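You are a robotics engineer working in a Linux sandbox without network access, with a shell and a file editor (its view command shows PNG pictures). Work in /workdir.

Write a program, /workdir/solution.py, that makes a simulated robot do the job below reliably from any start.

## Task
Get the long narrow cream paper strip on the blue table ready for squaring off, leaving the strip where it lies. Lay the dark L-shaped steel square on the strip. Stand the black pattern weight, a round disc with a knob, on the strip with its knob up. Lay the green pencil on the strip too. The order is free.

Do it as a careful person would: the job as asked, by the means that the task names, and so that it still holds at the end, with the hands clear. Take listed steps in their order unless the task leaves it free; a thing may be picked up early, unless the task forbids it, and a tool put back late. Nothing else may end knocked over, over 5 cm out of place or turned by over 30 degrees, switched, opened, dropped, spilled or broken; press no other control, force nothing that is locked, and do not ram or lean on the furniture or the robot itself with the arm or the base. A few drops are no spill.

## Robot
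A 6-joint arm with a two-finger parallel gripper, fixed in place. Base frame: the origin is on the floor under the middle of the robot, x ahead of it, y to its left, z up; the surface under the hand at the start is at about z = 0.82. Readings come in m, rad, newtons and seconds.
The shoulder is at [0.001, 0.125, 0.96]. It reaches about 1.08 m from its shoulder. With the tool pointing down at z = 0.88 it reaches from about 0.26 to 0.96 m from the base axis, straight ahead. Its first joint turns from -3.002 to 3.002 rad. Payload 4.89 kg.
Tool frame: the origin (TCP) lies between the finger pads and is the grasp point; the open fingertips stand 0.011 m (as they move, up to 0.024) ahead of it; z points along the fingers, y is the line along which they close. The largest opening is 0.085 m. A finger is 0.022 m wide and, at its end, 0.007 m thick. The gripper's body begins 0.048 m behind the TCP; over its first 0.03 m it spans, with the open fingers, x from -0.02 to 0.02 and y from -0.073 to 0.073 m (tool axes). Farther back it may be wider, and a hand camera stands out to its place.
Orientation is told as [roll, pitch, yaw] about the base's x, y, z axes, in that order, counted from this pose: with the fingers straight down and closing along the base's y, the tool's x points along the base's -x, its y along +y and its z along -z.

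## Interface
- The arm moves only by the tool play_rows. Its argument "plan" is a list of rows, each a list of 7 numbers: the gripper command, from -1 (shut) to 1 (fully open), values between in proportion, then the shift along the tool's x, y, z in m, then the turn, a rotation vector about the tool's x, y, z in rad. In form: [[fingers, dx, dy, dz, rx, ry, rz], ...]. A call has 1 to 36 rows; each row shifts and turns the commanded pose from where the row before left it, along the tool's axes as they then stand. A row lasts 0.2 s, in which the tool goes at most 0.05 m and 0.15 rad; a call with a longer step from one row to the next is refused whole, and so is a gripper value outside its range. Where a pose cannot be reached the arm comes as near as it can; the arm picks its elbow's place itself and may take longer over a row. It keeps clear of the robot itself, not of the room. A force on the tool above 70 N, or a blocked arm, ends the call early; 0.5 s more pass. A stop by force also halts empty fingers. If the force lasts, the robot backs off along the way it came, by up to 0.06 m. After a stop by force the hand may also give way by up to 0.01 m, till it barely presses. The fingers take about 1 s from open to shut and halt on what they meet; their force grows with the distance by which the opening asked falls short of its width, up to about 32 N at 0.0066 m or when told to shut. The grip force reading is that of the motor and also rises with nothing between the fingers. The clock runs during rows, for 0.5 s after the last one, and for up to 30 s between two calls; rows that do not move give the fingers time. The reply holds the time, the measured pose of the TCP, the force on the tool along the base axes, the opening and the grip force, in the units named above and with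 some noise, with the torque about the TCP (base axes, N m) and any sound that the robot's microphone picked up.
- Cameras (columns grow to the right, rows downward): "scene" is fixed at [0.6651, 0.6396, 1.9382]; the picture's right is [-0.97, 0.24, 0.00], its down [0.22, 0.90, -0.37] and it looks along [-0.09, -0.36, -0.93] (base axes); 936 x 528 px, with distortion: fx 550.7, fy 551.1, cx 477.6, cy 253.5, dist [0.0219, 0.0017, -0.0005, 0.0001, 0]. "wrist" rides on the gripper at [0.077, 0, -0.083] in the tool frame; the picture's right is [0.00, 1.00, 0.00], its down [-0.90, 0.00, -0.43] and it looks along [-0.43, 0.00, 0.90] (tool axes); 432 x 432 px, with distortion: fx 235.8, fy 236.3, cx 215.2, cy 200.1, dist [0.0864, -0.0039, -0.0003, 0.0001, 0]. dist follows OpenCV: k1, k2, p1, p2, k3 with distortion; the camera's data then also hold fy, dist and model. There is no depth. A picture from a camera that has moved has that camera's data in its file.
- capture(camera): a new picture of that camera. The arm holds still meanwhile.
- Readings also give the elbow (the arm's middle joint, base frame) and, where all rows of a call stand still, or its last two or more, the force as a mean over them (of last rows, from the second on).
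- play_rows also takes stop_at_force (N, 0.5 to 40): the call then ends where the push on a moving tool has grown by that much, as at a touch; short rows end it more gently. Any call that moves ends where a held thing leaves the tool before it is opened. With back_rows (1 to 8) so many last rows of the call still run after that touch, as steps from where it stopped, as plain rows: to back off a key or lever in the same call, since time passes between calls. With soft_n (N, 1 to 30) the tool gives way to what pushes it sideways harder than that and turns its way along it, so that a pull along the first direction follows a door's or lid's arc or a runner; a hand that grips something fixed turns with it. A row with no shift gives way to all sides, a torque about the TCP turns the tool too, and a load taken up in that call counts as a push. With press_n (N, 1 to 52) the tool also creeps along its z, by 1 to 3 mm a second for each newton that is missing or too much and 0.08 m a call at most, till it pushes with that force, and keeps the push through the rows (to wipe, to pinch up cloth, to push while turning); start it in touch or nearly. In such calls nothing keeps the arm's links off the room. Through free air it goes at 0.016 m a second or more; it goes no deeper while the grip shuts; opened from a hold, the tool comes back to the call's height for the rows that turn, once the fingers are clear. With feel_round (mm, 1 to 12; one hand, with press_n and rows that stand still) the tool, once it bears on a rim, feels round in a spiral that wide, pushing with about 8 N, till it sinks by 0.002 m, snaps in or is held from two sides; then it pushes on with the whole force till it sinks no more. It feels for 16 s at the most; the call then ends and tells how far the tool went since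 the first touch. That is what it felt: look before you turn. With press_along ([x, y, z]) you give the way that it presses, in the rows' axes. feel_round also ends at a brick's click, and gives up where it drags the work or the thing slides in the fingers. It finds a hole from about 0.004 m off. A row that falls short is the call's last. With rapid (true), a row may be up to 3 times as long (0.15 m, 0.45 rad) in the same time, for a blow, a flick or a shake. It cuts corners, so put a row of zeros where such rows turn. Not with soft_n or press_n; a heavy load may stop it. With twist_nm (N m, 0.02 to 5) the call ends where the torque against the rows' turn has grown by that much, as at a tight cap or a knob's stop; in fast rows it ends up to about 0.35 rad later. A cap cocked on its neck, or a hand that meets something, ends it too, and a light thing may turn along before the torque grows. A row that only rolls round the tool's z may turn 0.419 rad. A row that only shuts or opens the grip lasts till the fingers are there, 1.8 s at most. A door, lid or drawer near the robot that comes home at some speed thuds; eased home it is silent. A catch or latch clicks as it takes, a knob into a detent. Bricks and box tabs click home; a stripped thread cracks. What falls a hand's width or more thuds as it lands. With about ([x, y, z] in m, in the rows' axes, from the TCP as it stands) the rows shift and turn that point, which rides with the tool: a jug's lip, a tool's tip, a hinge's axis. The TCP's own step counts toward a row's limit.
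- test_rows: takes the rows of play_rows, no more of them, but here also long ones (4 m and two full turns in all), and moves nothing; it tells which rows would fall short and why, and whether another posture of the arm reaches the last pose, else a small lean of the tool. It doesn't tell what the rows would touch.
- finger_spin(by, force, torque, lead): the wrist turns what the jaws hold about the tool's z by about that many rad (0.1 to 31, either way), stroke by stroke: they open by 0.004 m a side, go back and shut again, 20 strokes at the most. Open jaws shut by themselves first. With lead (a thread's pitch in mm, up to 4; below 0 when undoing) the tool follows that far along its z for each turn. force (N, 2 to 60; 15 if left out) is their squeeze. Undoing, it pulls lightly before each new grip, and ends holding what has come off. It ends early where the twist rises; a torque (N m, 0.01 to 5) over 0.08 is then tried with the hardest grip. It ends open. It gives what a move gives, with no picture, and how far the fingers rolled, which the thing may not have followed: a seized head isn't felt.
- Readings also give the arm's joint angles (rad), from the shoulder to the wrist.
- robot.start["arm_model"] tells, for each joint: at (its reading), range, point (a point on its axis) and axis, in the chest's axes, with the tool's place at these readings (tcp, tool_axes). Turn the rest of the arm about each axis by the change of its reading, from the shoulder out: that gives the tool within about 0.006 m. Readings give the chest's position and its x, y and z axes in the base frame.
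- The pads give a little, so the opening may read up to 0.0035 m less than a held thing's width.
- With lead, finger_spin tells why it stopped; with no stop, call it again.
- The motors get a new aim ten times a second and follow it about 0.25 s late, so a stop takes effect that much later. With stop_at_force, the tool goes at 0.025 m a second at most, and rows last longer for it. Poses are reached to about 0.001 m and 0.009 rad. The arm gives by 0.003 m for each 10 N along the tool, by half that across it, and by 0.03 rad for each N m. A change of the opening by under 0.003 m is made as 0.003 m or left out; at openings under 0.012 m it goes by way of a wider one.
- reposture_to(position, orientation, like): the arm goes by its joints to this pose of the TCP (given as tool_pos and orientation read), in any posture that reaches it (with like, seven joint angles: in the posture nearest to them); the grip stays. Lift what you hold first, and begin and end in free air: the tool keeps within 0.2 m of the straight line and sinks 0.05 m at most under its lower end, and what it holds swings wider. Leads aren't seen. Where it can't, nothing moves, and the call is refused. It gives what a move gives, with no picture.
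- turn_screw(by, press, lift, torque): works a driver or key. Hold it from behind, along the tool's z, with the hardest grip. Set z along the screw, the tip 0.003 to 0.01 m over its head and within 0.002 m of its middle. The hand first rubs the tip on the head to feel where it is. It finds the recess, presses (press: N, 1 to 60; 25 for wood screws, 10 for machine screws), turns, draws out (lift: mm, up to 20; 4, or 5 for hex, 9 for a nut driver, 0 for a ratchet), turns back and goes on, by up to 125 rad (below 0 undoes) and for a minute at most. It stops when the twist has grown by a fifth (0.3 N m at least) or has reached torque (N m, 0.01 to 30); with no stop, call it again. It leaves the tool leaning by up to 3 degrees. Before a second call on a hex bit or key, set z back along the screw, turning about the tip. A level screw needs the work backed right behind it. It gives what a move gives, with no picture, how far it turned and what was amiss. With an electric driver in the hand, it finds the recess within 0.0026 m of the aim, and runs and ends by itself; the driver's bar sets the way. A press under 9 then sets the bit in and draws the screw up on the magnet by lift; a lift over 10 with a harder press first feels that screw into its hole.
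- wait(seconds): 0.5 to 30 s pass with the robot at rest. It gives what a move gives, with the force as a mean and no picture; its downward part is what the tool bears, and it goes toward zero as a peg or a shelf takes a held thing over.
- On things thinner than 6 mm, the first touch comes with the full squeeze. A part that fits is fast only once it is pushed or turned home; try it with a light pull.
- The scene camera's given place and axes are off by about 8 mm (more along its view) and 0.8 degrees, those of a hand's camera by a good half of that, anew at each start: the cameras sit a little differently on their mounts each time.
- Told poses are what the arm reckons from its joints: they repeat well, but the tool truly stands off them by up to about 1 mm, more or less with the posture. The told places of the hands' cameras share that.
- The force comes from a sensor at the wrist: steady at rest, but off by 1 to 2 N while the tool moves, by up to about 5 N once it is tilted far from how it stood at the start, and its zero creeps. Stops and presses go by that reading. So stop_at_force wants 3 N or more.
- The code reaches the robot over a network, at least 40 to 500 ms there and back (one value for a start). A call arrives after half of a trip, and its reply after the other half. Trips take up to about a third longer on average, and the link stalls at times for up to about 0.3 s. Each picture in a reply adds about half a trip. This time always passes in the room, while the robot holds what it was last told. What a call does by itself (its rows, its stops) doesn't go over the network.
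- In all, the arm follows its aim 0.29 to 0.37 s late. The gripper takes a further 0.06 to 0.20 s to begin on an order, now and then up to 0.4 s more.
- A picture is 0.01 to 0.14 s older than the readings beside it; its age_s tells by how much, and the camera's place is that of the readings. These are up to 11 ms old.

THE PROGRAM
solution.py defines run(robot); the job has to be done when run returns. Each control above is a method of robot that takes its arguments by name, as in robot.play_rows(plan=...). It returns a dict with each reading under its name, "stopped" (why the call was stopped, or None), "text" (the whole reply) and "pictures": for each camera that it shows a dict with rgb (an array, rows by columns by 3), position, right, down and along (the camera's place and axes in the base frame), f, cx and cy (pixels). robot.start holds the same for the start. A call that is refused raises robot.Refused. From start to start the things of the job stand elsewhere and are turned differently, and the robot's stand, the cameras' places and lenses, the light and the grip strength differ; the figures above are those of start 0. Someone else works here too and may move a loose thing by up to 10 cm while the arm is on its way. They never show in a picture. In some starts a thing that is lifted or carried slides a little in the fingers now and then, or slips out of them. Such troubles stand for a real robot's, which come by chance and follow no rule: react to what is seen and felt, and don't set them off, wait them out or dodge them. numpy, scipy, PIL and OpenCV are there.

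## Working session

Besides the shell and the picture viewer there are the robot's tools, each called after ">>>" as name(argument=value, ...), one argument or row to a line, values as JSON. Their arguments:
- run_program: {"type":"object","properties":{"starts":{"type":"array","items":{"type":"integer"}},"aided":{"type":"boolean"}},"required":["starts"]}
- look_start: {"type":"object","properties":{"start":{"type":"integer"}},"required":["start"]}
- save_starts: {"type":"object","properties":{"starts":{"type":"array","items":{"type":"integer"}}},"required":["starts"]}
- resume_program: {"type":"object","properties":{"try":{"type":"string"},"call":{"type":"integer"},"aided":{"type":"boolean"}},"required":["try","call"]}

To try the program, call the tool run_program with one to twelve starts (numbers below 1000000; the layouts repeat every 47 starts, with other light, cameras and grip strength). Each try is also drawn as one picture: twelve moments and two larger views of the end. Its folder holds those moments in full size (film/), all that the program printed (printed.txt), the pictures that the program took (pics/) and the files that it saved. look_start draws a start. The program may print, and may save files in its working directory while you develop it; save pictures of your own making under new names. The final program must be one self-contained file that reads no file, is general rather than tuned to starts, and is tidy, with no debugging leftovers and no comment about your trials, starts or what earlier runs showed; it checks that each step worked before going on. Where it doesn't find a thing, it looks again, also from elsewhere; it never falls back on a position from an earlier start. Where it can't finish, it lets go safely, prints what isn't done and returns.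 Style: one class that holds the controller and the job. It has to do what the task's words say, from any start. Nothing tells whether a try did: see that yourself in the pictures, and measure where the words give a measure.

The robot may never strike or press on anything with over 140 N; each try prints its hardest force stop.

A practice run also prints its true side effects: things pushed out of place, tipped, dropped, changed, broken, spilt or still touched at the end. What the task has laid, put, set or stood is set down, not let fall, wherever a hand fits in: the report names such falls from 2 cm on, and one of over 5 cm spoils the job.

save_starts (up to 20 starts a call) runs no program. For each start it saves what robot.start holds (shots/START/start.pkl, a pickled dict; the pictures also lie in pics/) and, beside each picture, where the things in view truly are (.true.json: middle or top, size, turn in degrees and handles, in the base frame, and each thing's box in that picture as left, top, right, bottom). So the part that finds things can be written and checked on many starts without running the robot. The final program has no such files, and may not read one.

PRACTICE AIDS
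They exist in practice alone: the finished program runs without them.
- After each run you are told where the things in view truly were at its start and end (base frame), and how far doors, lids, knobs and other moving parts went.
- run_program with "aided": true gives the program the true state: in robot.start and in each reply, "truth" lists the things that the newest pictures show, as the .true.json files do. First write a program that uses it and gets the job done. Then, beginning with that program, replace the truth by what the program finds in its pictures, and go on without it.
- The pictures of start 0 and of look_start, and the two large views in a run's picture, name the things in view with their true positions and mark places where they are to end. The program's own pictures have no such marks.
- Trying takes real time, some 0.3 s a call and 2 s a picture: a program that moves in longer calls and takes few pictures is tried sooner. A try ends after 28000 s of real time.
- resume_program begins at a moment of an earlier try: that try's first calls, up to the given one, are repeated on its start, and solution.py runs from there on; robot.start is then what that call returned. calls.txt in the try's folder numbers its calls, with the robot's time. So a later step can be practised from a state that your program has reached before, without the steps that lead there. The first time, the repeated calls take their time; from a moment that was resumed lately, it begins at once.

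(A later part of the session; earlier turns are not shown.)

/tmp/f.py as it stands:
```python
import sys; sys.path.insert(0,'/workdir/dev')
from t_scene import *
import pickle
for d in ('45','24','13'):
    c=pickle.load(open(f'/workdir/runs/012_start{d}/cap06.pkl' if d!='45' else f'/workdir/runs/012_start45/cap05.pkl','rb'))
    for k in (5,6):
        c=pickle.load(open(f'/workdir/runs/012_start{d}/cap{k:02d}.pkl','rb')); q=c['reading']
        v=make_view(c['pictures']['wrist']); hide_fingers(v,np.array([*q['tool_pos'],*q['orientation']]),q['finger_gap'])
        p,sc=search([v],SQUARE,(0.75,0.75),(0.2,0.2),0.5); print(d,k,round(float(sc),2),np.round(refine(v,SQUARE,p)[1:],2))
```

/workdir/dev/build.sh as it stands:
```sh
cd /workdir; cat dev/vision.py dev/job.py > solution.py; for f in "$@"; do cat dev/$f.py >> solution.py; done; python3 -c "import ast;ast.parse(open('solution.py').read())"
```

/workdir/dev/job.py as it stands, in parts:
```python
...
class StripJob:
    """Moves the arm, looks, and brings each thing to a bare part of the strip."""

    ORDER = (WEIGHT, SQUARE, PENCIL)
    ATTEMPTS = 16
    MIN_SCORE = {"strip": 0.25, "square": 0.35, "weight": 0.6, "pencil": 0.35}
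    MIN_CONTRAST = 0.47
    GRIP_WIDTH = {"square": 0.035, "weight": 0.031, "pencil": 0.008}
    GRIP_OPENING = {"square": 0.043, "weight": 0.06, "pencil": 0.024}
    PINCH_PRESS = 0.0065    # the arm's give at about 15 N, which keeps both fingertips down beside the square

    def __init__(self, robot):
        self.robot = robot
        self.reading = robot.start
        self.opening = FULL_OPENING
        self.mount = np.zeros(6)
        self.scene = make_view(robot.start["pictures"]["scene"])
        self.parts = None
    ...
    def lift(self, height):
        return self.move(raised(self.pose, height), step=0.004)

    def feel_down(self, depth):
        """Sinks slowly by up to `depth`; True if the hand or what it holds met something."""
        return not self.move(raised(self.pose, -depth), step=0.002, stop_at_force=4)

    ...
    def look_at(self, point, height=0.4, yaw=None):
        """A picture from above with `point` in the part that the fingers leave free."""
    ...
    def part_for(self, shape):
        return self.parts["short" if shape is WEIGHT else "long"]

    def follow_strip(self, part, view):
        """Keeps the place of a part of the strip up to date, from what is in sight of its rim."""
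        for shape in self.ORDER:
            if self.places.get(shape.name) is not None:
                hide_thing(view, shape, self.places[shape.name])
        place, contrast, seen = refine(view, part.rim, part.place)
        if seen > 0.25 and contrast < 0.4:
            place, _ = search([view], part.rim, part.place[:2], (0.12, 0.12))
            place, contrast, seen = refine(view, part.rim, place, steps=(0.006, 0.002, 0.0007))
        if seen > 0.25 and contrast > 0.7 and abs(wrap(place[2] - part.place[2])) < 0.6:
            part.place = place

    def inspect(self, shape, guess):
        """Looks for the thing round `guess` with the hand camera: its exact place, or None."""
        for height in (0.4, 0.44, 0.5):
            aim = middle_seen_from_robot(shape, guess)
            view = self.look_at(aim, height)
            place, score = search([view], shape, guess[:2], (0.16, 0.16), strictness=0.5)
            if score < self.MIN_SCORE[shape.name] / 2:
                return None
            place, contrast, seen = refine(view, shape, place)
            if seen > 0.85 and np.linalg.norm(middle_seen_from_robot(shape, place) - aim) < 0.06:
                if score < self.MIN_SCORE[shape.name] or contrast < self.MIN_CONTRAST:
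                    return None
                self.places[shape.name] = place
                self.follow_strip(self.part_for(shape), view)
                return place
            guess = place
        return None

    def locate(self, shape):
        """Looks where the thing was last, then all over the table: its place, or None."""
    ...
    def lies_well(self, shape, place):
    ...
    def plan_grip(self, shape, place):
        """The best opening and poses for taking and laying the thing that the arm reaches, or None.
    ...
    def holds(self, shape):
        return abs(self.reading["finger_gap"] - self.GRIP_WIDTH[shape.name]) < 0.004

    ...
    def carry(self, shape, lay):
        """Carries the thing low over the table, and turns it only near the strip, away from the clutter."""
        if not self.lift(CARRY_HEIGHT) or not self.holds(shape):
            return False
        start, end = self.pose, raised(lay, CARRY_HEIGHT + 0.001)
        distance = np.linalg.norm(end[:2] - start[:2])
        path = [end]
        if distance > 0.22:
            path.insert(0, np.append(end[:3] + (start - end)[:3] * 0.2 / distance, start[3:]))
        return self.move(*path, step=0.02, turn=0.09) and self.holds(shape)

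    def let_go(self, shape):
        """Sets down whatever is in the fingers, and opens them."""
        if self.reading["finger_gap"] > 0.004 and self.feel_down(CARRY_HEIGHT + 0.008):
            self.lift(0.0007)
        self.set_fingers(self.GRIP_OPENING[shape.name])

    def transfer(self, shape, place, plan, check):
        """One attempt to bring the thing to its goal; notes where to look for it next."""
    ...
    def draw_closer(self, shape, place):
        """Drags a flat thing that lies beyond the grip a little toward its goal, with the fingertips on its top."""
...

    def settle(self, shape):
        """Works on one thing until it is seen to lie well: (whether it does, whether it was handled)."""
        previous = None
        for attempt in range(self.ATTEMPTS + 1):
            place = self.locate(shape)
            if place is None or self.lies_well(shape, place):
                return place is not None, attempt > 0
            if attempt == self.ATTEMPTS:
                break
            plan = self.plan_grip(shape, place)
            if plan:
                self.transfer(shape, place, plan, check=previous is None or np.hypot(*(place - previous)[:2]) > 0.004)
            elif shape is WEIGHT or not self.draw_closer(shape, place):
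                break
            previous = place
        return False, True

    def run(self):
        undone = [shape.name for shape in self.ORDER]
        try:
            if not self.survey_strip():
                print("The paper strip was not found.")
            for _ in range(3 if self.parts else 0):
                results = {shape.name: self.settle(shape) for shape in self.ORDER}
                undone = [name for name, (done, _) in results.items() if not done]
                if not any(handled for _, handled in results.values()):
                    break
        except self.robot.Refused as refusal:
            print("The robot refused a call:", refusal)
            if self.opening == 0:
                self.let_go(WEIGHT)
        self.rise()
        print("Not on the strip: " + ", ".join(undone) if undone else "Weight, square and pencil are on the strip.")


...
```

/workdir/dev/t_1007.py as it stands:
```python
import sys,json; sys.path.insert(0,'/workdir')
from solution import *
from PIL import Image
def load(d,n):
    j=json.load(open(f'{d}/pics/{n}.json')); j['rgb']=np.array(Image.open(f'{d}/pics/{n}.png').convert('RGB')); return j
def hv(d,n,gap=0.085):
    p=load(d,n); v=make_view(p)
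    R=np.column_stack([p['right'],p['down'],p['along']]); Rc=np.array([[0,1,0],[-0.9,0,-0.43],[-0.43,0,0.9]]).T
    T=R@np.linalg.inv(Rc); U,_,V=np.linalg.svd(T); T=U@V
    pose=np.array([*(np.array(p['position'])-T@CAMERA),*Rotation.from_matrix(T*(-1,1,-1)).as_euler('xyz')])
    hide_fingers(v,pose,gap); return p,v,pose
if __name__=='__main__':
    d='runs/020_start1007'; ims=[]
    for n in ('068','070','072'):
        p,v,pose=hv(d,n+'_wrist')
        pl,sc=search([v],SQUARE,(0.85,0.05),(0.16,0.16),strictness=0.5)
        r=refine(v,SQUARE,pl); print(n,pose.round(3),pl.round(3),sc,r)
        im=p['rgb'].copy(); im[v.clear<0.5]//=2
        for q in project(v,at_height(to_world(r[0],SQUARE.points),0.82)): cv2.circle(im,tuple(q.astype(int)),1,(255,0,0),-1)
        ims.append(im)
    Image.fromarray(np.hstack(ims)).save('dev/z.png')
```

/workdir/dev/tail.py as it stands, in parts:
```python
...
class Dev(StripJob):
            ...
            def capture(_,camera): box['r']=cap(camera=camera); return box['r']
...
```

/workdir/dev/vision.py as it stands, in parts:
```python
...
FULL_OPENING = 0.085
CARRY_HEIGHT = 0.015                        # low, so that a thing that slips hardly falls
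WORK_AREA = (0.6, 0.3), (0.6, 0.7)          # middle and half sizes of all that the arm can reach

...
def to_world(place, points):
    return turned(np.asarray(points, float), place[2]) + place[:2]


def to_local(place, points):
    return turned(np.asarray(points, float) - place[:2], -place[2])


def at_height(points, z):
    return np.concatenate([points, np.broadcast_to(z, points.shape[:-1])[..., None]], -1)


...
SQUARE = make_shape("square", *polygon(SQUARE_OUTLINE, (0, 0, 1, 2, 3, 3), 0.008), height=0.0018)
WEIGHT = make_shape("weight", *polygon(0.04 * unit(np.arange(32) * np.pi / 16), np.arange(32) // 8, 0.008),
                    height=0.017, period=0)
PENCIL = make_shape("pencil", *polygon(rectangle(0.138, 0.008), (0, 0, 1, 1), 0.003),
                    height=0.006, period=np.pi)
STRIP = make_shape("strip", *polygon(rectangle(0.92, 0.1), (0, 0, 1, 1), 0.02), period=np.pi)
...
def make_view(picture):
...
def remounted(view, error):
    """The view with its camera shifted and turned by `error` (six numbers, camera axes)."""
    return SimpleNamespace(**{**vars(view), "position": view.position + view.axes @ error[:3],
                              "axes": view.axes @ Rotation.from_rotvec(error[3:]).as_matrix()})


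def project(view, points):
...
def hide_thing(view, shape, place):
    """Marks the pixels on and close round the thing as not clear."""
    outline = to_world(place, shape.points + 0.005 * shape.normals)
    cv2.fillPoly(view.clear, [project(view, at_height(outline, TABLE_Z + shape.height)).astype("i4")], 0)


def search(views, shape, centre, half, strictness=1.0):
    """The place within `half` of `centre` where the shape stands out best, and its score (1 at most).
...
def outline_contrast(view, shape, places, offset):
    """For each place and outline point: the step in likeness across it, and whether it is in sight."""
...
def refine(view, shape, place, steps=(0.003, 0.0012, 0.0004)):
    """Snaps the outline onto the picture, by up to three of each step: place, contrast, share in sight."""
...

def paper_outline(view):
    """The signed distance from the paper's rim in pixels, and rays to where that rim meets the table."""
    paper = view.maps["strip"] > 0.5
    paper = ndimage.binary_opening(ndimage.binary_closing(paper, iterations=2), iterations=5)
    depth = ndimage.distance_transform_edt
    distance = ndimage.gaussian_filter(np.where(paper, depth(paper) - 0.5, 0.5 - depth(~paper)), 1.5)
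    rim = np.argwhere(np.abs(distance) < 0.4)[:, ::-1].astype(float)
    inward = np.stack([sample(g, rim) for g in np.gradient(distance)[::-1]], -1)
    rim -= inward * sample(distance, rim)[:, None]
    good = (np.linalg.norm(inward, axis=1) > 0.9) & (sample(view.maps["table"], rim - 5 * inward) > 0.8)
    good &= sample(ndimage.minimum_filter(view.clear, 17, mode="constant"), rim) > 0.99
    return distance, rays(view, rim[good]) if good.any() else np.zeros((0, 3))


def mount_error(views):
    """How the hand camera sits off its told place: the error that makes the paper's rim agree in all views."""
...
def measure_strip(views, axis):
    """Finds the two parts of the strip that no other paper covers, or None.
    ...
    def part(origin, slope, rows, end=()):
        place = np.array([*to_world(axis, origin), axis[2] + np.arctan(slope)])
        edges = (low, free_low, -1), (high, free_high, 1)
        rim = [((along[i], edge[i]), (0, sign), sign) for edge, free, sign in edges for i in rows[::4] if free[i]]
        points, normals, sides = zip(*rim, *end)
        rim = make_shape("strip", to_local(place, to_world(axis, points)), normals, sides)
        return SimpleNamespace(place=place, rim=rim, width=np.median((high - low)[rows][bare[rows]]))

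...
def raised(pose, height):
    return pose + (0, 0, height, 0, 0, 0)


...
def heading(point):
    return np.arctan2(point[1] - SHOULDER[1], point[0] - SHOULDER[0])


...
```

View /workdir/runs/021_start1022/film.png

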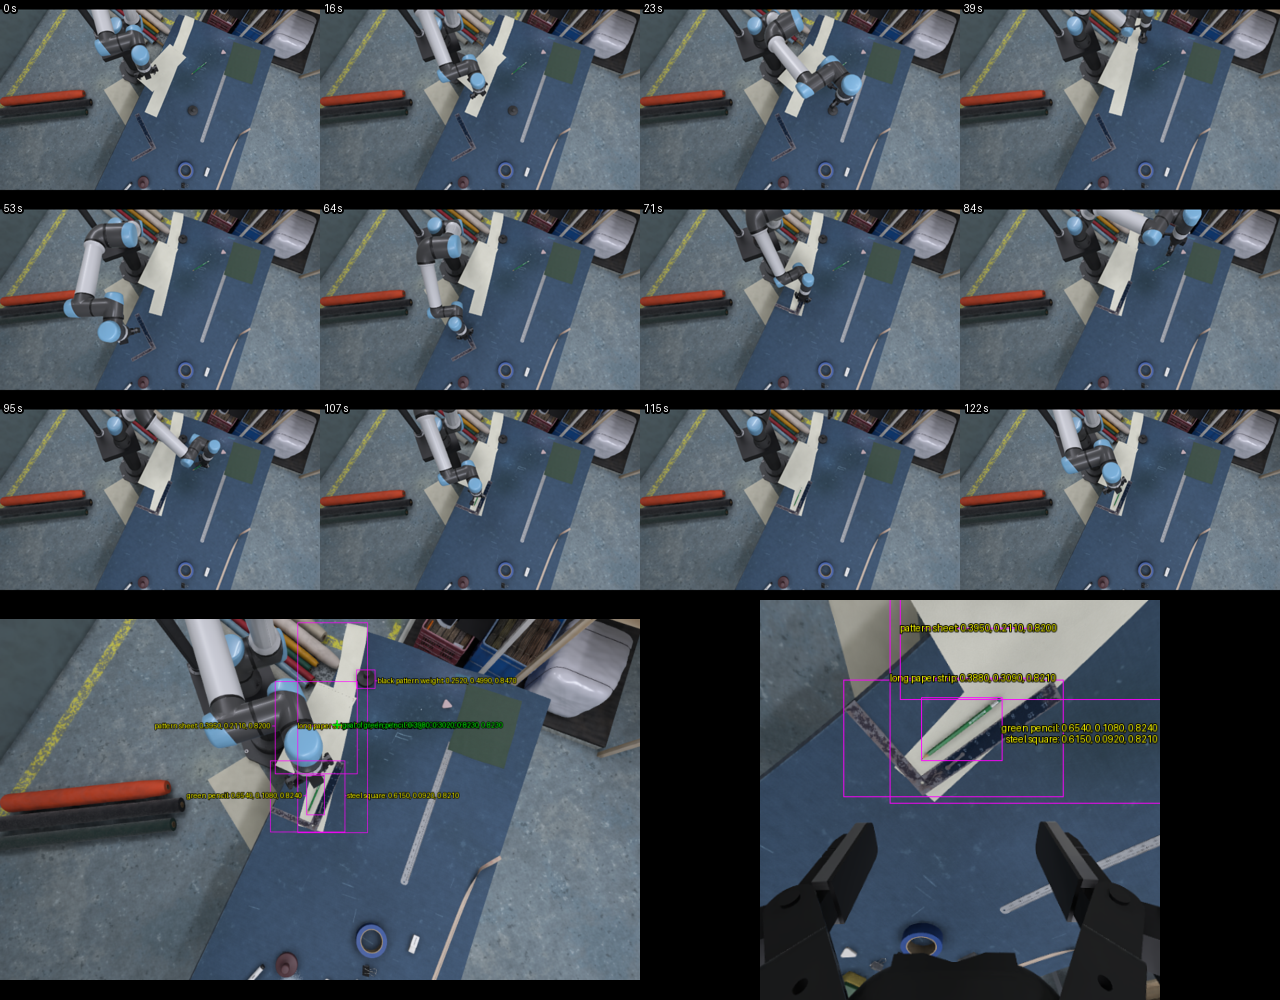

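View /workdir/runs/021_start1023/film.png

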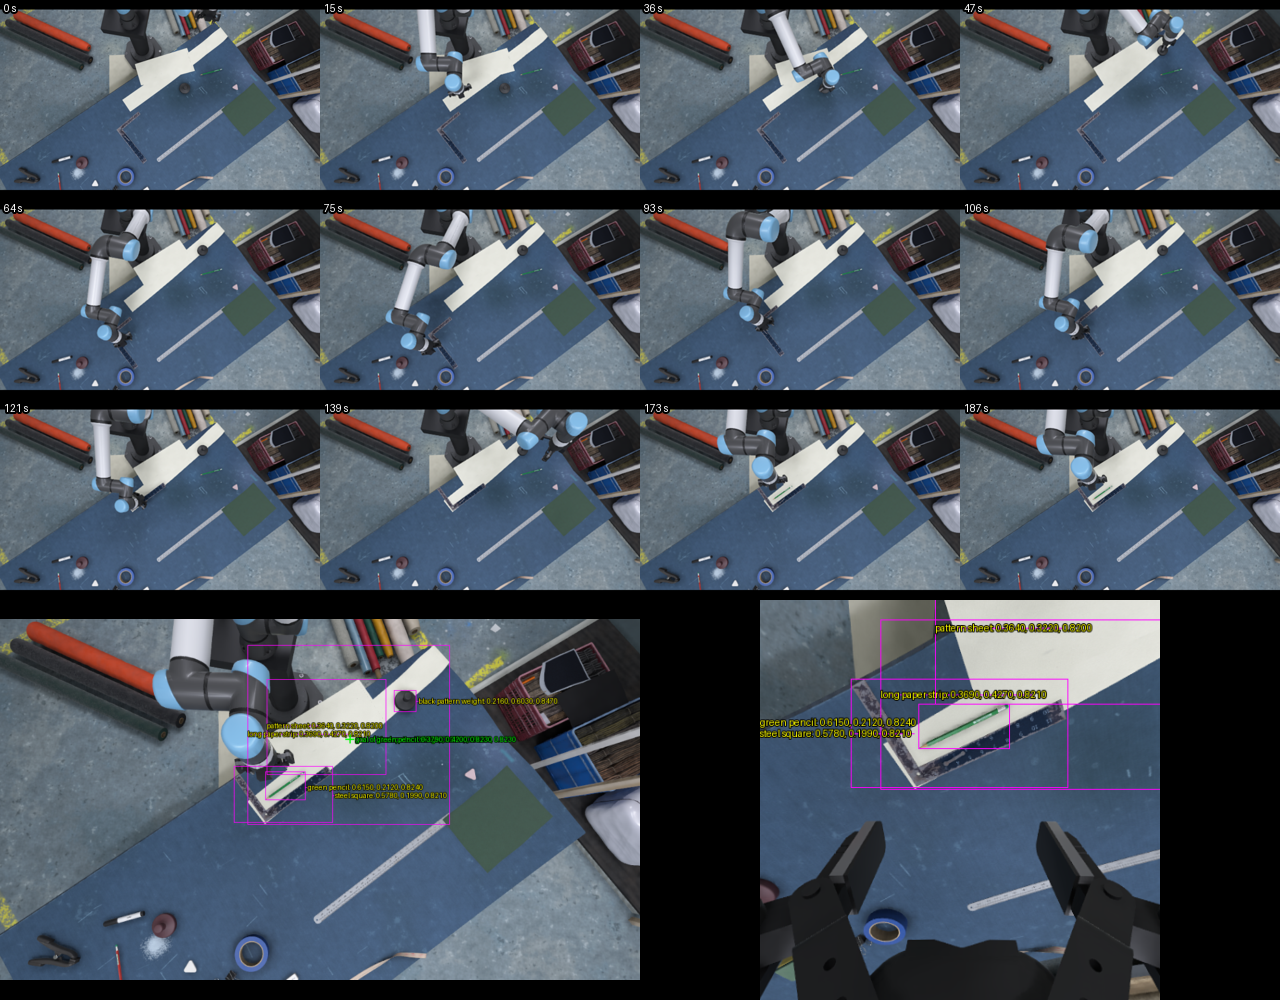

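```bash
cd /workdir && ls runs/021_start1022/film runs/021_start1022/pics | tr '\n' ' '; echo; sed -n 10,28p runs/021_start1022/calls.txt | tr '\n' ';'; echo; sed -n 10,32p runs/021_start1023/calls.txt | tr '\n' ';'; ls runs/021_start1023/film runs/021_start1023/pics/*.png | tr '\n' ' ' | sed 's#runs/021_start1023/pics/##g'
```

```text
runs/021_start1022/film: 00_0s.png 01_16s.png 02_23s.png 03_39s.png 04_53s.png 05_64s.png 06_71s.png 07_84s.png 08_95s.png 09_107s.png 10_115s.png 11_122s.png  runs/021_start1022/pics: 000_scene.json 000_scene.png 000_wrist.json 000_wrist.png 002_wrist.json 002_wrist.png 005_wrist.json 005_wrist.png 007_wrist.json 007_wrist.png 010_wrist.json 010_wrist.png 012_wrist.json 012_wrist.png 015_wrist.json 015_wrist.png 018_wrist.json 018_wrist.png 031_wrist.json 031_wrist.png 034_wrist.json 034_wrist.png 038_wrist.json 038_wrist.png 053_wrist.json 053_wrist.png 056_wrist.json 056_wrist.png 060_wrist.json 060_wrist.png 074_wrist.json 074_wrist.png 077_wrist.json 077_wrist.png 079_wrist.json 079_wrist.png 082_wrist.json 082_wrist.png 
10 19.0 s capture;11 23.1 s play_rows;12 23.2 s capture;13 25.3 s play_rows;14 27.8 s play_rows;15 27.9 s capture;16 29.0 s play_rows;17 30.7 s play_rows;18 32.1 s play_rows;19 39.4 s play_rows;20 40.5 s play_rows;21 41.4 s play_rows;22 42.9 s play_rows;23 44.0 s play_rows;24 45.9 s play_rows;25 45.9 s capture;26 53.4 s play_rows;27 53.5 s capture;28 56.9 s play_rows;
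10 19.4 s capture;11 24.3 s play_rows;12 24.7 s capture;13 27.1 s play_rows;14 29.9 s play_rows;15 30.3 s capture;16 32.0 s play_rows;17 34.0 s play_rows;18 35.8 s play_rows;19 41.2 s play_rows;20 42.8 s play_rows;21 44.1 s play_rows;22 46.8 s play_rows;23 48.2 s play_rows;24 50.4 s play_rows;25 50.9 s capture;26 57.5 s play_rows;27 57.8 s capture;28 61.2 s play_rows;29 64.1 s play_rows;30 64.5 s capture;31 66.5 s play_rows;32 69.2 s play_rows;000_scene.png 000_wrist.png 002_wrist.png 005_wrist.png 007_wrist.png 010_wrist.png 012_wrist.png 015_wrist.png 019_wrist.png 032_wrist.png 035_wrist.png 039_wrist.png 043_wrist.png 045_wrist.png 049_wrist.png 062_wrist.png 065_wrist.png 069_wrist.png 084_wrist.png 087_wrist.png 090_wrist.png 104_wrist.png 106_wrist.png 109_wrist.png 111_wrist.png  runs/021_start1023/film: 00_0s.png 01_15s.png 02_36s.png 03_47s.png 04_64s.png 05_75s.png 06_93s.png 07_106s.png 08_121s.png 09_139s.png 10_173s.png 11_187s.png 
```

```bash
cd /workdir && python3 - <<'EOF'
from PIL import Image
import numpy as np
a=[Image.open(f'runs/021_start1022/pics/{n}_wrist.png').convert('RGB') for n in ('002','031','077')]
b=[Image.open(f'runs/021_start1023/pics/{n}_wrist.png').convert('RGB') for n in ('002','032','106')]
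Image.fromarray(np.vstack([np.hstack(a),np.hstack(b)])).save('dev/z.png')
f=[Image.open(f'runs/021_start1022/film/{n}.png').convert('RGB') for n in ('02_23s','03_39s','04_53s')]
print(f[0].size); W,H=f[0].size
Image.fromarray(np.hstack([i.crop((int(W*.33),0,int(W*.75),int(H*.65))).resize((430,375)) for i in f])).save('dev/z2.png')
EOF
```

```text
(640, 400)
```

View /workdir/dev/z.png

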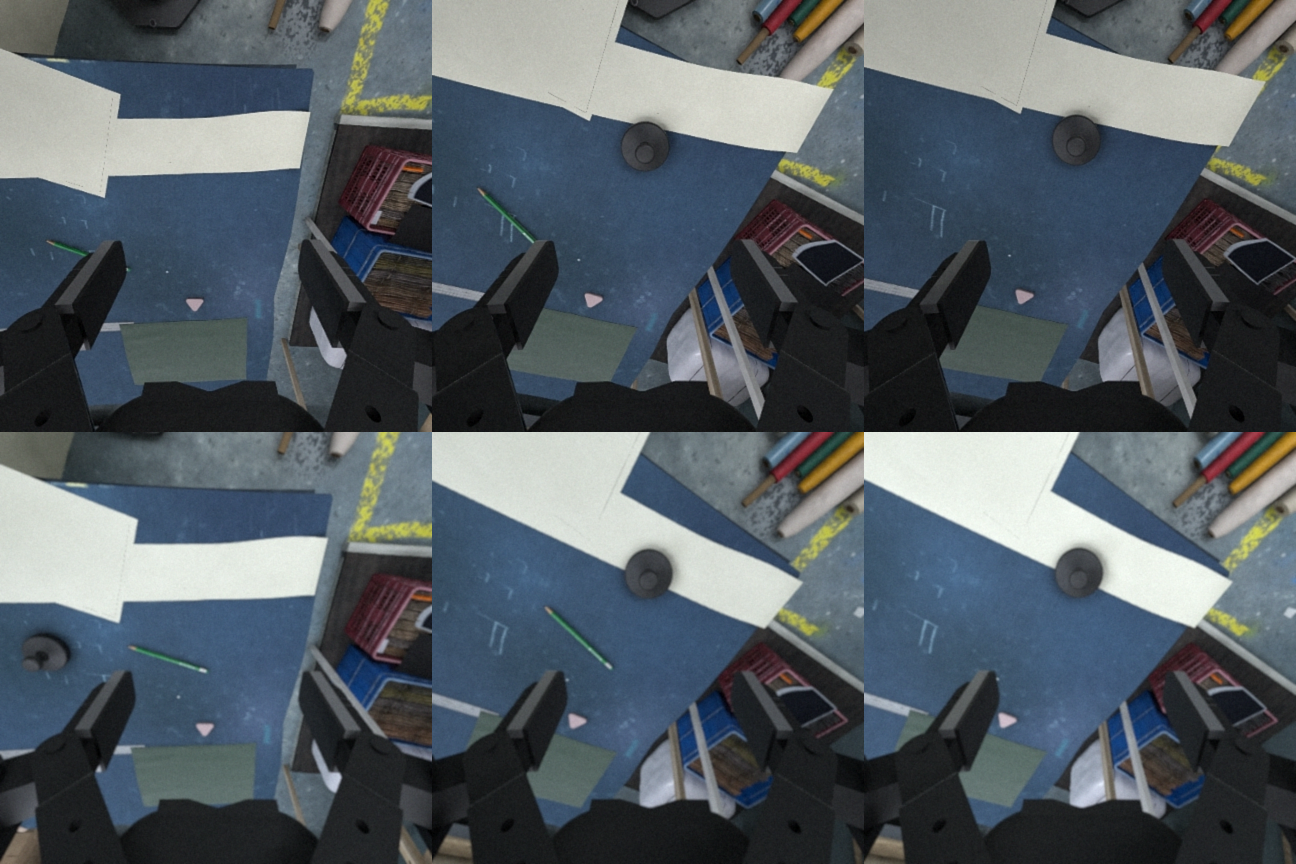

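View /workdir/dev/z2.png

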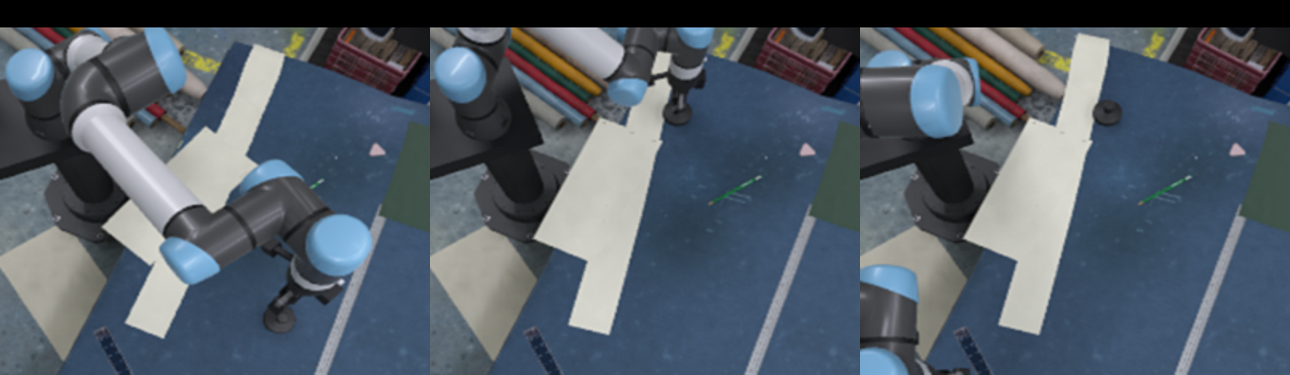

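```bash
cd /workdir && cp solution.py dev/v3.py && sed -n 10,28p runs/021_start1020/calls.txt | tr '\n' ';' && cat > solution.py <<'EOF'
import numpy as np
def run(robot):
    s=robot.start
    print({k:s[k] for k in ('time_s','tool_pos','orientation','finger_gap','wrist_force','wrist_torque','stopped')})
    r=robot.capture(camera='wrist'); r2=robot.capture(camera='scene')
    seen=set()
    for t in r['truth']+r2['truth']:
        if t['name'] not in seen and t['name'] in('black pattern weight','long paper strip'): seen.add(t['name']); print({k:t[k] for k in t if k in('name','centre','tilt','foot_top_z','yaw')})
EOF
```

```text
10 17.0 s capture;11 20.8 s play_rows;12 21.0 s capture;13 23.1 s play_rows;14 25.6 s play_rows;15 25.8 s capture;16 27.4 s play_rows;17 29.3 s play_rows;18 30.8 s play_rows;19 38.5 s play_rows;20 40.0 s play_rows;21 41.8 s play_rows;22 44.1 s play_rows;23 45.5 s play_rows;24 47.5 s play_rows;25 47.6 s capture;26 49.7 s play_rows;27 52.2 s play_rows;28 52.4 s capture;
```

>>> resume_program(
  try="021_start1022",
  call=18,
  aided=true,
)

```text
start 1022: the program ran to its end; ended at 32 s after 2 calls; force stops 0; side effects: weight is still touched; picture: runs/022_start1022/film.png
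truly, at the start (base frame, m): steel square middle [0.88, -0.16, 0.821], turned -173.0 degrees; long paper strip middle [0.422, 0.33, 0.821], its own corners [[0.048, 0.605, 0.836], [0.726, -0.031, 0.82], [0.802, 0.044, 0.82], [0.144, 0.649, 0.821]], 100% lying open; black pattern weight middle [0.857, 0.333, 0.847], turned 36.0 degrees; green pencil middle [0.548, 0.524, 0.824], turned -72.0 degrees; pattern sheet middle [0.425, 0.234, 0.82], its own corners [[0.247, 0.379, 0.82], [0.441, 0.006, 0.816], [0.596, 0.085, 0.82], [0.417, 0.465, 0.82]], 100% lying open
truly, at the end (base frame, m): steel square middle [0.88, -0.16, 0.821], turned -173.0 degrees; long paper strip middle [0.422, 0.33, 0.821], its own corners [[0.048, 0.605, 0.836], [0.726, -0.031, 0.82], [0.802, 0.044, 0.82], [0.144, 0.649, 0.821]], 100% lying open; black pattern weight middle [0.858, 0.333, 0.847], turned 35.0 degrees; green pencil middle [0.548, 0.524, 0.824], turned -72.0 degrees; steel rule middle [0.879, 0.514, 0.821], turned -43.0 degrees; masking tape middle [1.237, 0.107, 0.832], turned -45.0 degrees; pattern sheet middle [0.425, 0.234, 0.82], its own corners [[0.247, 0.379, 0.82], [0.441, 0.006, 0.816], [0.596, 0.085, 0.82], [0.417, 0.465, 0.82]], 100% lying open
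{'time_s': 32.1, 'tool_pos': [0.8562, 0.3324, 0.8842], 'orientation': [-0.005, -0.007, 0.391], 'finger_gap': 0.0313, 'wrist_force': [-0.4, 0.5, 3.3], 'wrist_torque': [0.03, 0.02, 0.02], 'stopped': None}
{'name': 'long paper strip', 'centre': [0.422, 0.33, 0.821]}
{'name': 'black pattern weight', 'centre': [0.858, 0.333, 0.847], 'yaw': 35.0, 'tilt': 0, 'foot_top_z': [0.82, 0.874]}
```

>>> resume_program(
  try="021_start1022",
  call=19,
  aided=true,
)

```text
start 1022: the program ran to its end; ended at 40 s after 2 calls; force stops 0; side effects: weight is still touched; picture: runs/023_start1022/film.png
truly, at the start (base frame, m): steel square middle [0.88, -0.16, 0.821], turned -173.0 degrees; long paper strip middle [0.422, 0.33, 0.821], its own corners [[0.048, 0.605, 0.836], [0.726, -0.031, 0.82], [0.802, 0.044, 0.82], [0.144, 0.649, 0.821]], 100% lying open; black pattern weight middle [0.857, 0.333, 0.847], turned 36.0 degrees; green pencil middle [0.548, 0.524, 0.824], turned -72.0 degrees; pattern sheet middle [0.425, 0.234, 0.82], its own corners [[0.247, 0.379, 0.82], [0.441, 0.006, 0.816], [0.596, 0.085, 0.82], [0.417, 0.465, 0.82]], 100% lying open
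truly, at the end (base frame, m): steel square middle [0.88, -0.16, 0.821], turned -173.0 degrees; long paper strip middle [0.422, 0.33, 0.821], its own corners [[0.048, 0.605, 0.836], [0.726, -0.031, 0.82], [0.802, 0.044, 0.82], [0.144, 0.649, 0.821]], 100% lying open; black pattern weight middle [0.25, 0.493, 0.848], turned 80.0 degrees; green pencil middle [0.532, 0.545, 0.824], turned -84.0 degrees; pattern sheet middle [0.425, 0.234, 0.82], its own corners [[0.247, 0.379, 0.82], [0.441, 0.006, 0.816], [0.596, 0.085, 0.82], [0.417, 0.465, 0.82]], 100% lying open; pink marking chalk middle [0.494, 0.781, 0.823], turned -45.0 degrees
{'time_s': 39.4, 'tool_pos': [0.2486, 0.4893, 0.8822], 'orientation': [0.007, -0.002, 1.206], 'finger_gap': 0.0309, 'wrist_force': [0.5, -0.1, -7.1], 'wrist_torque': [-0.01, 0.08, 0.03], 'stopped': None}
{'name': 'long paper strip', 'centre': [0.422, 0.33, 0.821]}
{'name': 'black pattern weight', 'centre': [0.25, 0.493, 0.848], 'yaw': 80.0, 'tilt': 1, 'foot_top_z': [0.821, 0.876]}
```

>>> resume_program(
  try="021_start1023",
  call=19,
  aided=true,
)

```text
start 1023: the program ran to its end; ended at 43 s after 2 calls; force stops 0; side effects: weight is still touched; picture: runs/024_start1023/film.png
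truly, at the start (base frame, m): steel square middle [0.93, 0.259, 0.821], turned 50.0 degrees; long paper strip middle [0.387, 0.436, 0.821], its own corners [[0.013, 0.711, 0.836], [0.691, 0.074, 0.82], [0.766, 0.15, 0.82], [0.109, 0.755, 0.821]], 100% lying open; black pattern weight middle [0.529, 0.515, 0.847], turned 168.0 degrees; green pencil middle [0.372, 0.691, 0.824], turned -65.0 degrees; pattern sheet middle [0.39, 0.34, 0.82], its own corners [[0.212, 0.485, 0.82], [0.406, 0.112, 0.816], [0.561, 0.191, 0.82], [0.381, 0.571, 0.82]], 100% lying open
truly, at the end (base frame, m): steel square middle [0.93, 0.259, 0.821], turned 50.0 degrees; long paper strip middle [0.369, 0.427, 0.821], its own corners [[-0.022, 0.678, 0.836], [0.696, 0.086, 0.82], [0.766, 0.166, 0.82], [0.071, 0.729, 0.821]], 100% lying open; black pattern weight middle [0.216, 0.604, 0.847], turned -169.0 degrees; green pencil middle [0.372, 0.691, 0.824], turned -65.0 degrees; pattern sheet middle [0.364, 0.322, 0.82], its own corners [[0.154, 0.416, 0.819], [0.439, 0.107, 0.817], [0.568, 0.223, 0.821], [0.295, 0.543, 0.821]], 100% lying open; pink marking chalk middle [0.459, 0.887, 0.823], turned -45.0 degrees
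{'time_s': 41.2, 'tool_pos': [0.2145, 0.5985, 0.8868], 'orientation': [-0.001, 0.003, 1.318], 'finger_gap': 0.0311, 'wrist_force': [0.1, -0.1, -0.2], 'wrist_torque': [-0.01, 0.02, 0.0], 'stopped': None}
{'name': 'long paper strip', 'centre': [0.369, 0.427, 0.821]}
{'name': 'black pattern weight', 'centre': [0.216, 0.604, 0.847], 'yaw': -169.0, 'tilt': 0, 'foot_top_z': [0.82, 0.874]}
```

```bash
cd /workdir && cp dev/v3.py solution.py && grep -h -A1 "take True" runs/019*/log.txt | grep "gap 0.03[01]" | head -14; cat > dev/t_follow.py <<'EOF'
from t_1007 import *
import glob,os
def survey(d):
    ns=sorted(os.path.basename(f)[:-4] for f in glob.glob(d+'/pics/*_wrist.png'))[1:]
    sc=make_view(load(d,'000_scene')); axis,_=search([sc],STRIP,*WORK_AREA)
    views=[hv(d,n)[1] for n in ns[:5]]
    axis,_=search(views[:2],STRIP,axis[:2],(0.15,0.15)); c=mount_error(views)
    return measure_strip([remounted(v,c) for v in views],axis),c
if __name__=='__main__':
  ims=[]
  for d,n in (('runs/021_start1022','031'),('runs/021_start1023','032'),('runs/021_start1018','031')):
    parts,c=survey(d); part=parts['short']
    p,v,_=hv(d,n+'_wrist'); v=remounted(v,c)
    w,_=search([v],WEIGHT,part.place[:2],(0.16,0.16)); hide_thing(v,WEIGHT,w)
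    r=refine(v,part.rim,part.place); print(d,part.place,r)
    pl,sc=search([v],part.rim,part.place[:2],(0.12,0.12)); r2=refine(v,part.rim,pl,steps=(0.006,0.002,0.0007)); print('   ',pl,sc,r2)
    im=p['rgb'].copy(); im[v.clear<0.5]//=2
    for pp,col in ((part.place,(255,0,0)),(r2[0],(0,255,0))):
        for q in project(v,at_height(to_world(pp,part.rim.points),0.82)): cv2.circle(im,tuple(q.astype(int)),1,col,-1)
    ims.append(im)
  Image.fromarray(np.hstack(ims)).save('dev/z.png')
EOF
PYTHONPATH=dev python3 dev/t_follow.py
```

```text
 35.6   take True dz 1.0 gap 0.031 F [-2.0, -1.7, 3.3]
 45.3   carry True gap 0.031 F [-0.2, 0.1, -6.9]
 63.6   take True dz 0.2 gap 0.031 F [0.8, -0.7, 0.3]
 70.0   carry True gap 0.031 F [0.0, -0.3, -7.3]
 28.6   take True dz 0.1 gap 0.031 F [-0.4, 0.6, 2.2]
 36.6   carry True gap 0.031 F [-0.3, 0.5, -6.6]
 32.5   take True dz -0.3 gap 0.031 F [0.6, -0.8, 1.5]
 39.0   carry True gap 0.031 F [0.3, -0.1, -7.1]
 32.0   take True dz 1.0 gap 0.031 F [-1.7, 0.6, 0.8]
 40.0   carry True gap 0.031 F [-1.3, -0.2, -7.2]
 27.6   take True dz 0.2 gap 0.031 F [0.4, -1.7, 0.6]
 35.2   carry True gap 0.031 F [0.2, -0.5, -7.0]
 38.7   take True dz 0.6 gap 0.031 F [-1.2, 0.3, 1.2]
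 46.6   carry True gap 0.031 F [0.1, 0.0, -6.6]Traceback (most recent call last):
  File "/workdir/dev/t_follow.py", line 1, in <module>
    from t_1007 import *
  File "/workdir/dev/t_1007.py", line 2, in <module>
    from solution import *
  File "/workdir/solution.py", line 5, in <module>
    import cv2
ModuleNotFoundError: No module named 'cv2'
```

View /workdir/dev/z.png

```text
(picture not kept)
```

```bash
cd /workdir && python3 dev/t_follow.py
```

```text
runs/021_start1022 [0.25032858 0.49226461 2.38231445] (array([0.25032858, 0.49226461, 2.27715673]), np.float64(-0.008369844406843185), np.float64(0.8))
    [0.29832858 0.37226461 2.36068353] 0.6081312 (array([0.27222858, 0.39166461, 2.54739213]), np.float64(0.6022521124945747), np.float64(0.9))
runs/021_start1023 [0.21475445 0.59730676 2.38231445] (array([0.21475445, 0.59730676, 2.23423521]), np.float64(0.0), np.float64(0.825))
    [0.10275445 0.65330676 5.57979743] 0.9991783 (array([0.09745445, 0.64660676, 5.61520768]), np.float64(0.9731617462940705), np.float64(0.975))
runs/021_start1018 [0.28508217 0.52716594 2.38231445] (array([0.28808217, 0.52376594, 2.37807279]), np.float64(0.9927743481051537), np.float64(0.775))
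    [0.17308217 0.62316594 2.33291295] 1.0 (array([0.17308217, 0.62516594, 2.41774615]), np.float64(0.9406637191772461), np.float64(1.0))
```

View /workdir/dev/z.png

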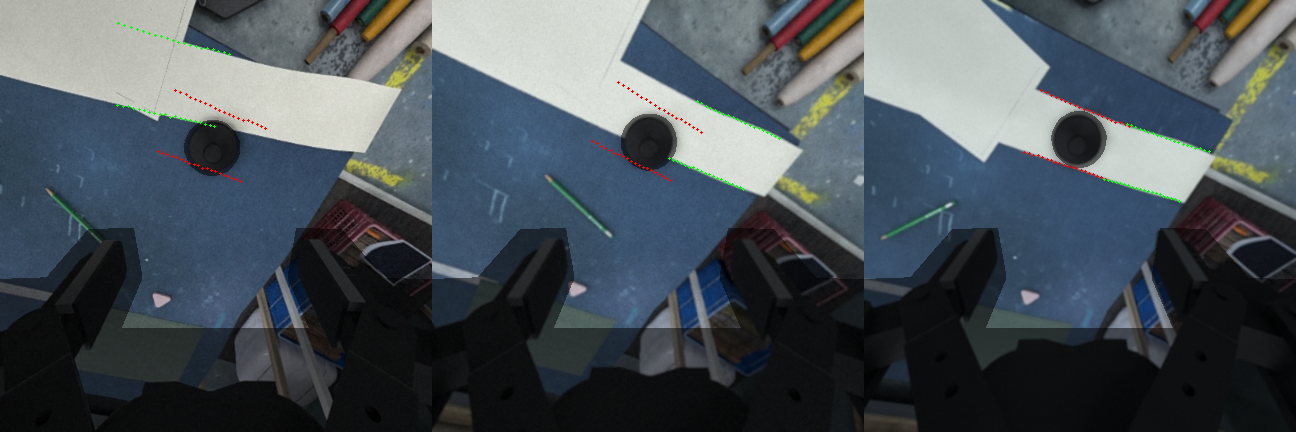

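```bash
cd /workdir && for f in runs/017*/log.txt runs/019*/log.txt; do grep -B1 "locate.*True" $f | grep -v "^--" | paste - - | awk '{n=""; for(i=1;i<=NF;i++) if($i=="locate"){n=$(i+1); c=$(i-3); s=$(i-2)}; print n,c,s}'; done | python3 -c "
import sys,collections,numpy as np
d=collections.defaultdict(list)
for l in sys.stdin:
    n,c,s=l.split(); d[n].append((float(c),float(s)))
for n,a in d.items(): a=np.array(a); print(n,len(a),'contrast',np.sort(a[:,0])[[0,1,2,len(a)//2]],'seen',np.sort(a[:,1])[[0,1,2,len(a)//2]])
"; grep -h -B2 "carry" runs/017*/log.txt runs/019*/log.txt | grep -E "take True.*0\.03[01] |carry.*gap 0\.03[01] " | awk '{print $2,$(NF-2),$(NF-1),$NF}' | paste - - | head -24;  grep -h "stop" runs/019*/log.txt | sed 's/.*gap [0-9.]* //' | cut -c1-40 | sed 's/[0-9.]\+/N/g' | sort | uniq -c
```

```text
weight 36 contrast [0.993 0.993 0.994 0.998] seen [0.775 0.775 0.775 0.8  ]
square 36 contrast [0.544 0.913 0.978 0.987] seen [0.421 0.421 0.421 0.421]
pencil 36 contrast [0.972 0.978 0.98  0.986] seen [0.421 0.421 0.421 0.421]
carry [-0.2, -0.3, -7.3]	take [-0.7, 0.0, 1.1]
take [0.8, -1.5, 0.2]	carry [0.0, -0.5, -7.2]
take [0.0, -1.1, 1.6]	carry [0.6, -0.7, -7.3]
take [-0.9, 1.2, 0.0]	carry [-0.2, 0.7, -7.2]
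take [1.1, -0.7, 0.7]	carry [-0.5, -0.1, -7.2]
take [-2.0, -1.7, 3.3]	carry [-0.2, 0.1, -6.9]
take [0.8, -0.7, 0.3]	carry [0.0, -0.3, -7.3]
take [-0.4, 0.6, 2.2]	carry [-0.3, 0.5, -6.6]
take [0.6, -0.8, 1.5]	carry [0.3, -0.1, -7.1]
take [-1.7, 0.6, 0.8]	carry [-1.3, -0.2, -7.2]
take [0.4, -1.7, 0.6]	carry [0.2, -0.5, -7.0]
take [-1.2, 0.3, 1.2]	carry [0.1, 0.0, -6.6]
take [-1.5, 1.0, -0.6]	carry [0.0, 0.0, -7.4]
take [0.2, -0.7, 0.5]	carry [0.9, 0.1, -6.7]
take [-0.8, 0.7, 1.3]	carry [-0.1, -0.3, -6.9]
     29 stopped in row N: the force on the tool
     37 stopped in row N: the force on the tool 
      2 stopped in row N: the held thing left t
      3 stopped in row N: the held thing left th
```

```bash
cd /workdir && python3 - <<'EOF'
v=open('dev/vision.py').read()
v=v.replace('''CARRY_HEIGHT = 0.015                        # low, so that a thing that slips hardly falls
''','')
v=v.replace('''def paper_outline(view):''','''def shifted_rim(view, rim, place):
    """Where a part of the strip has got to from `place`; it slides along itself only if that fits better."""
    shifts = np.array(list(product(np.arange(-10, 11) * 0.01, np.arange(-15, 16) * 0.008, np.arange(-8, 9) * 0.04)))
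    places = np.column_stack([to_world(place, shifts[:, :2]), place[2] + shifts[:, 2]])
    contrast, seen = outline_contrast(view, rim, places, 0.008)
    score = contrast.sum(1) / np.maximum(seen.sum(1), 0.4 * len(rim.points))
    return places[np.argmax(score - np.abs(shifts) @ (1.0, 0.2, 0.1))]


def paper_outline(view):''')
open('dev/vision.py','w').write(v)
j=open('dev/job.py').read()
j=j.replace('''    PINCH_PRESS =''','''    # Low, so that what slips out hardly falls; the weight higher than its knob can slide, so that it never drags.
    CARRY_HEIGHT = {"square": 0.015, "weight": 0.038, "pencil": 0.015}
    PINCH_PRESS =''')
j=j.replace('''        if not self.lift(CARRY_HEIGHT) or not self.holds(shape):
            return False
        start, end = self.pose, raised(lay, CARRY_HEIGHT + 0.001)''','''        height = self.CARRY_HEIGHT[shape.name]
        if not self.lift(height) or not self.holds(shape):
            return False
        start, end = self.pose, raised(lay, height + 0.001)''')
j=j.replace("self.feel_down(CARRY_HEIGHT + 0.008)","self.feel_down(self.CARRY_HEIGHT[shape.name] + 0.008)")
old=j[j.index("    def follow_strip("):j.index("    def inspect(")]
j=j.replace(old,'''    def follow_strip(self, part, view):
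        """Keeps the place of a part of the strip up to date, and notes whether this view bears it out."""
        for shape in self.ORDER:
            if self.places.get(shape.name) is not None:
                hide_thing(view, shape, self.places[shape.name])
        place, contrast, seen = refine(view, part.rim, part.place)
        if seen > 0.25 and contrast < 0.8:
            place, contrast, seen = refine(view, part.rim, shifted_rim(view, part.rim, part.place))
        part.confirmed = seen > 0.25 and contrast > 0.7
        if part.confirmed:
            part.place = place

    def confirm_strip(self, part):
        """Whether the part of the strip is seen where it is thought to be, if need be from other sides."""
        for height, swing in ((0.45, 0.8), (0.35, -0.8)):
            if not part.confirmed:
                middle = to_world(part.place, part.rim.points.mean(0))
                self.follow_strip(part, self.look_at(middle, height, heading(middle) + swing))
        return part.confirmed

''')
old=j[j.index("    def settle("):j.index("    def run(self)")]
j=j.replace(old,'''    def settle(self, shape):
        """Works on one thing until it is seen to lie well: (whether it does, whether it was handled)."""
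        previous = None
        for attempt in range(self.ATTEMPTS + 1):
            place = self.locate(shape)
            if place is None or self.lies_well(shape, place) and not self.confirm_strip(self.part_for(shape)):
                return False, attempt > 0
            if self.lies_well(shape, place):
                return True, attempt > 0
            if attempt == self.ATTEMPTS:
                break
            plan = self.plan_grip(shape, place)
            if plan:
                self.transfer(shape, place, plan, check=previous is None or np.hypot(*(place - previous)[:2]) > 0.004)
            elif shape is WEIGHT or not self.draw_closer(shape, place):
                break
            previous = place
        return False, True

''')
j=j.replace('"Not on the strip: "','"Not seen to lie on the strip: "')
open('dev/job.py','w').write(j)
v=open('dev/vision.py').read()
v=v.replace("return SimpleNamespace(place=place, rim=rim, width=np.median((high - low)[rows][bare[rows]]))","return SimpleNamespace(place=place, rim=rim, width=np.median((high - low)[rows][bare[rows]]), confirmed=True)")
open('dev/vision.py','w').write(v)
EOF
sh dev/build.sh; awk 'length>120{print FILENAME": "FNR": "length}' solution.py; grep -B3 -A1 "strip.* 0.544" runs/01[79]*/log.txt
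cat > dev/t_follow2.py <<'EOF'
from t_follow import *
import time
ims=[]
for d,n,key in (('runs/021_start1022','031','short'),('runs/021_start1023','032','short'),('runs/021_start1018','031','short'),('runs/021_start1022','079','long'),('runs/021_start1023','109','long'),('runs/021_start1022','034','long')):
    parts,c=survey(d); part=parts[key]
    p,v,_=hv(d,n+'_wrist'); v=remounted(v,c)
    for sh in ((WEIGHT,) if key=='short' else (SQUARE,PENCIL)):
        w,sc=search([v],sh,part.place[:2],(0.25,0.25),0.5)
        if sc>0.35: hide_thing(v,sh,refine(v,sh,w)[0])
    r=refine(v,part.rim,part.place); t=time.time(); pl=shifted_rim(v,part.rim,part.place); t=time.time()-t
    r2=refine(v,part.rim,pl); print(d,key,np.round(r[1:],2),to_local(part.place,r2[0][:2]).round(3),round(r2[0][2]-part.place[2],3),np.round(r2[1:],2),round(t,2))
    im=p['rgb'].copy(); im[v.clear<0.5]//=2
    for pp,col in ((part.place,(255,0,0)),(r2[0],(0,255,0))):
        for q in project(v,at_height(to_world(pp,part.rim.points),0.82)): cv2.circle(im,tuple(q.astype(int)),1,col,-1)
    ims.append(im[:260])
Image.fromarray(np.vstack([np.hstack(ims[:3]),np.hstack(ims[3:])])).save('dev/z.png')
EOF
python3 dev/t_follow2.py
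```

```text
solution.py: 762: 128
runs/019_start52/log.txt-127.8 locate weight cap 14 [0.25, 0.632, 0.0] err [-0.5, 0.2] off [-2.0, 1.0] -0.0 True
runs/019_start52/log.txt-132.2      search square 1 [0.699, 0.27, 2.401] 0.834
runs/019_start52/log.txt-132.2      refine square [0.0, -0.0] 0.848 1.0
runs/019_start52/log.txt:132.2      refine strip [-5.7, -0.6] 0.544 0.434
runs/019_start52/log.txt-132.2 locate square cap 15 [0.699, 0.27, 2.383] err [0.7, -1.0] off [6.0, 0.0] 1.6 True
runs/021_start1022 short [-0.01  0.8 ] [0.005 0.075] 0.152 [0.99 0.78] 0.19
runs/021_start1023 short [0.   0.82] [-0.002  0.032] 0.064 [1.  0.7] 0.16
runs/021_start1018 short [0.99 0.8 ] [-0.005  0.   ] 0.0 [0.99 0.8 ] 0.14
runs/021_start1022 long [0.24 0.43] [ 0.024 -0.032] 0.15 [1.   0.47] 0.33
runs/021_start1023 long [0.5  0.43] [-0.003 -0.01 ] 0.043 [0.49 0.43] 0.26
runs/021_start1022 long [0.61 0.29] [ 0.022 -0.03 ] 0.101 [1.   0.32] 0.34
```

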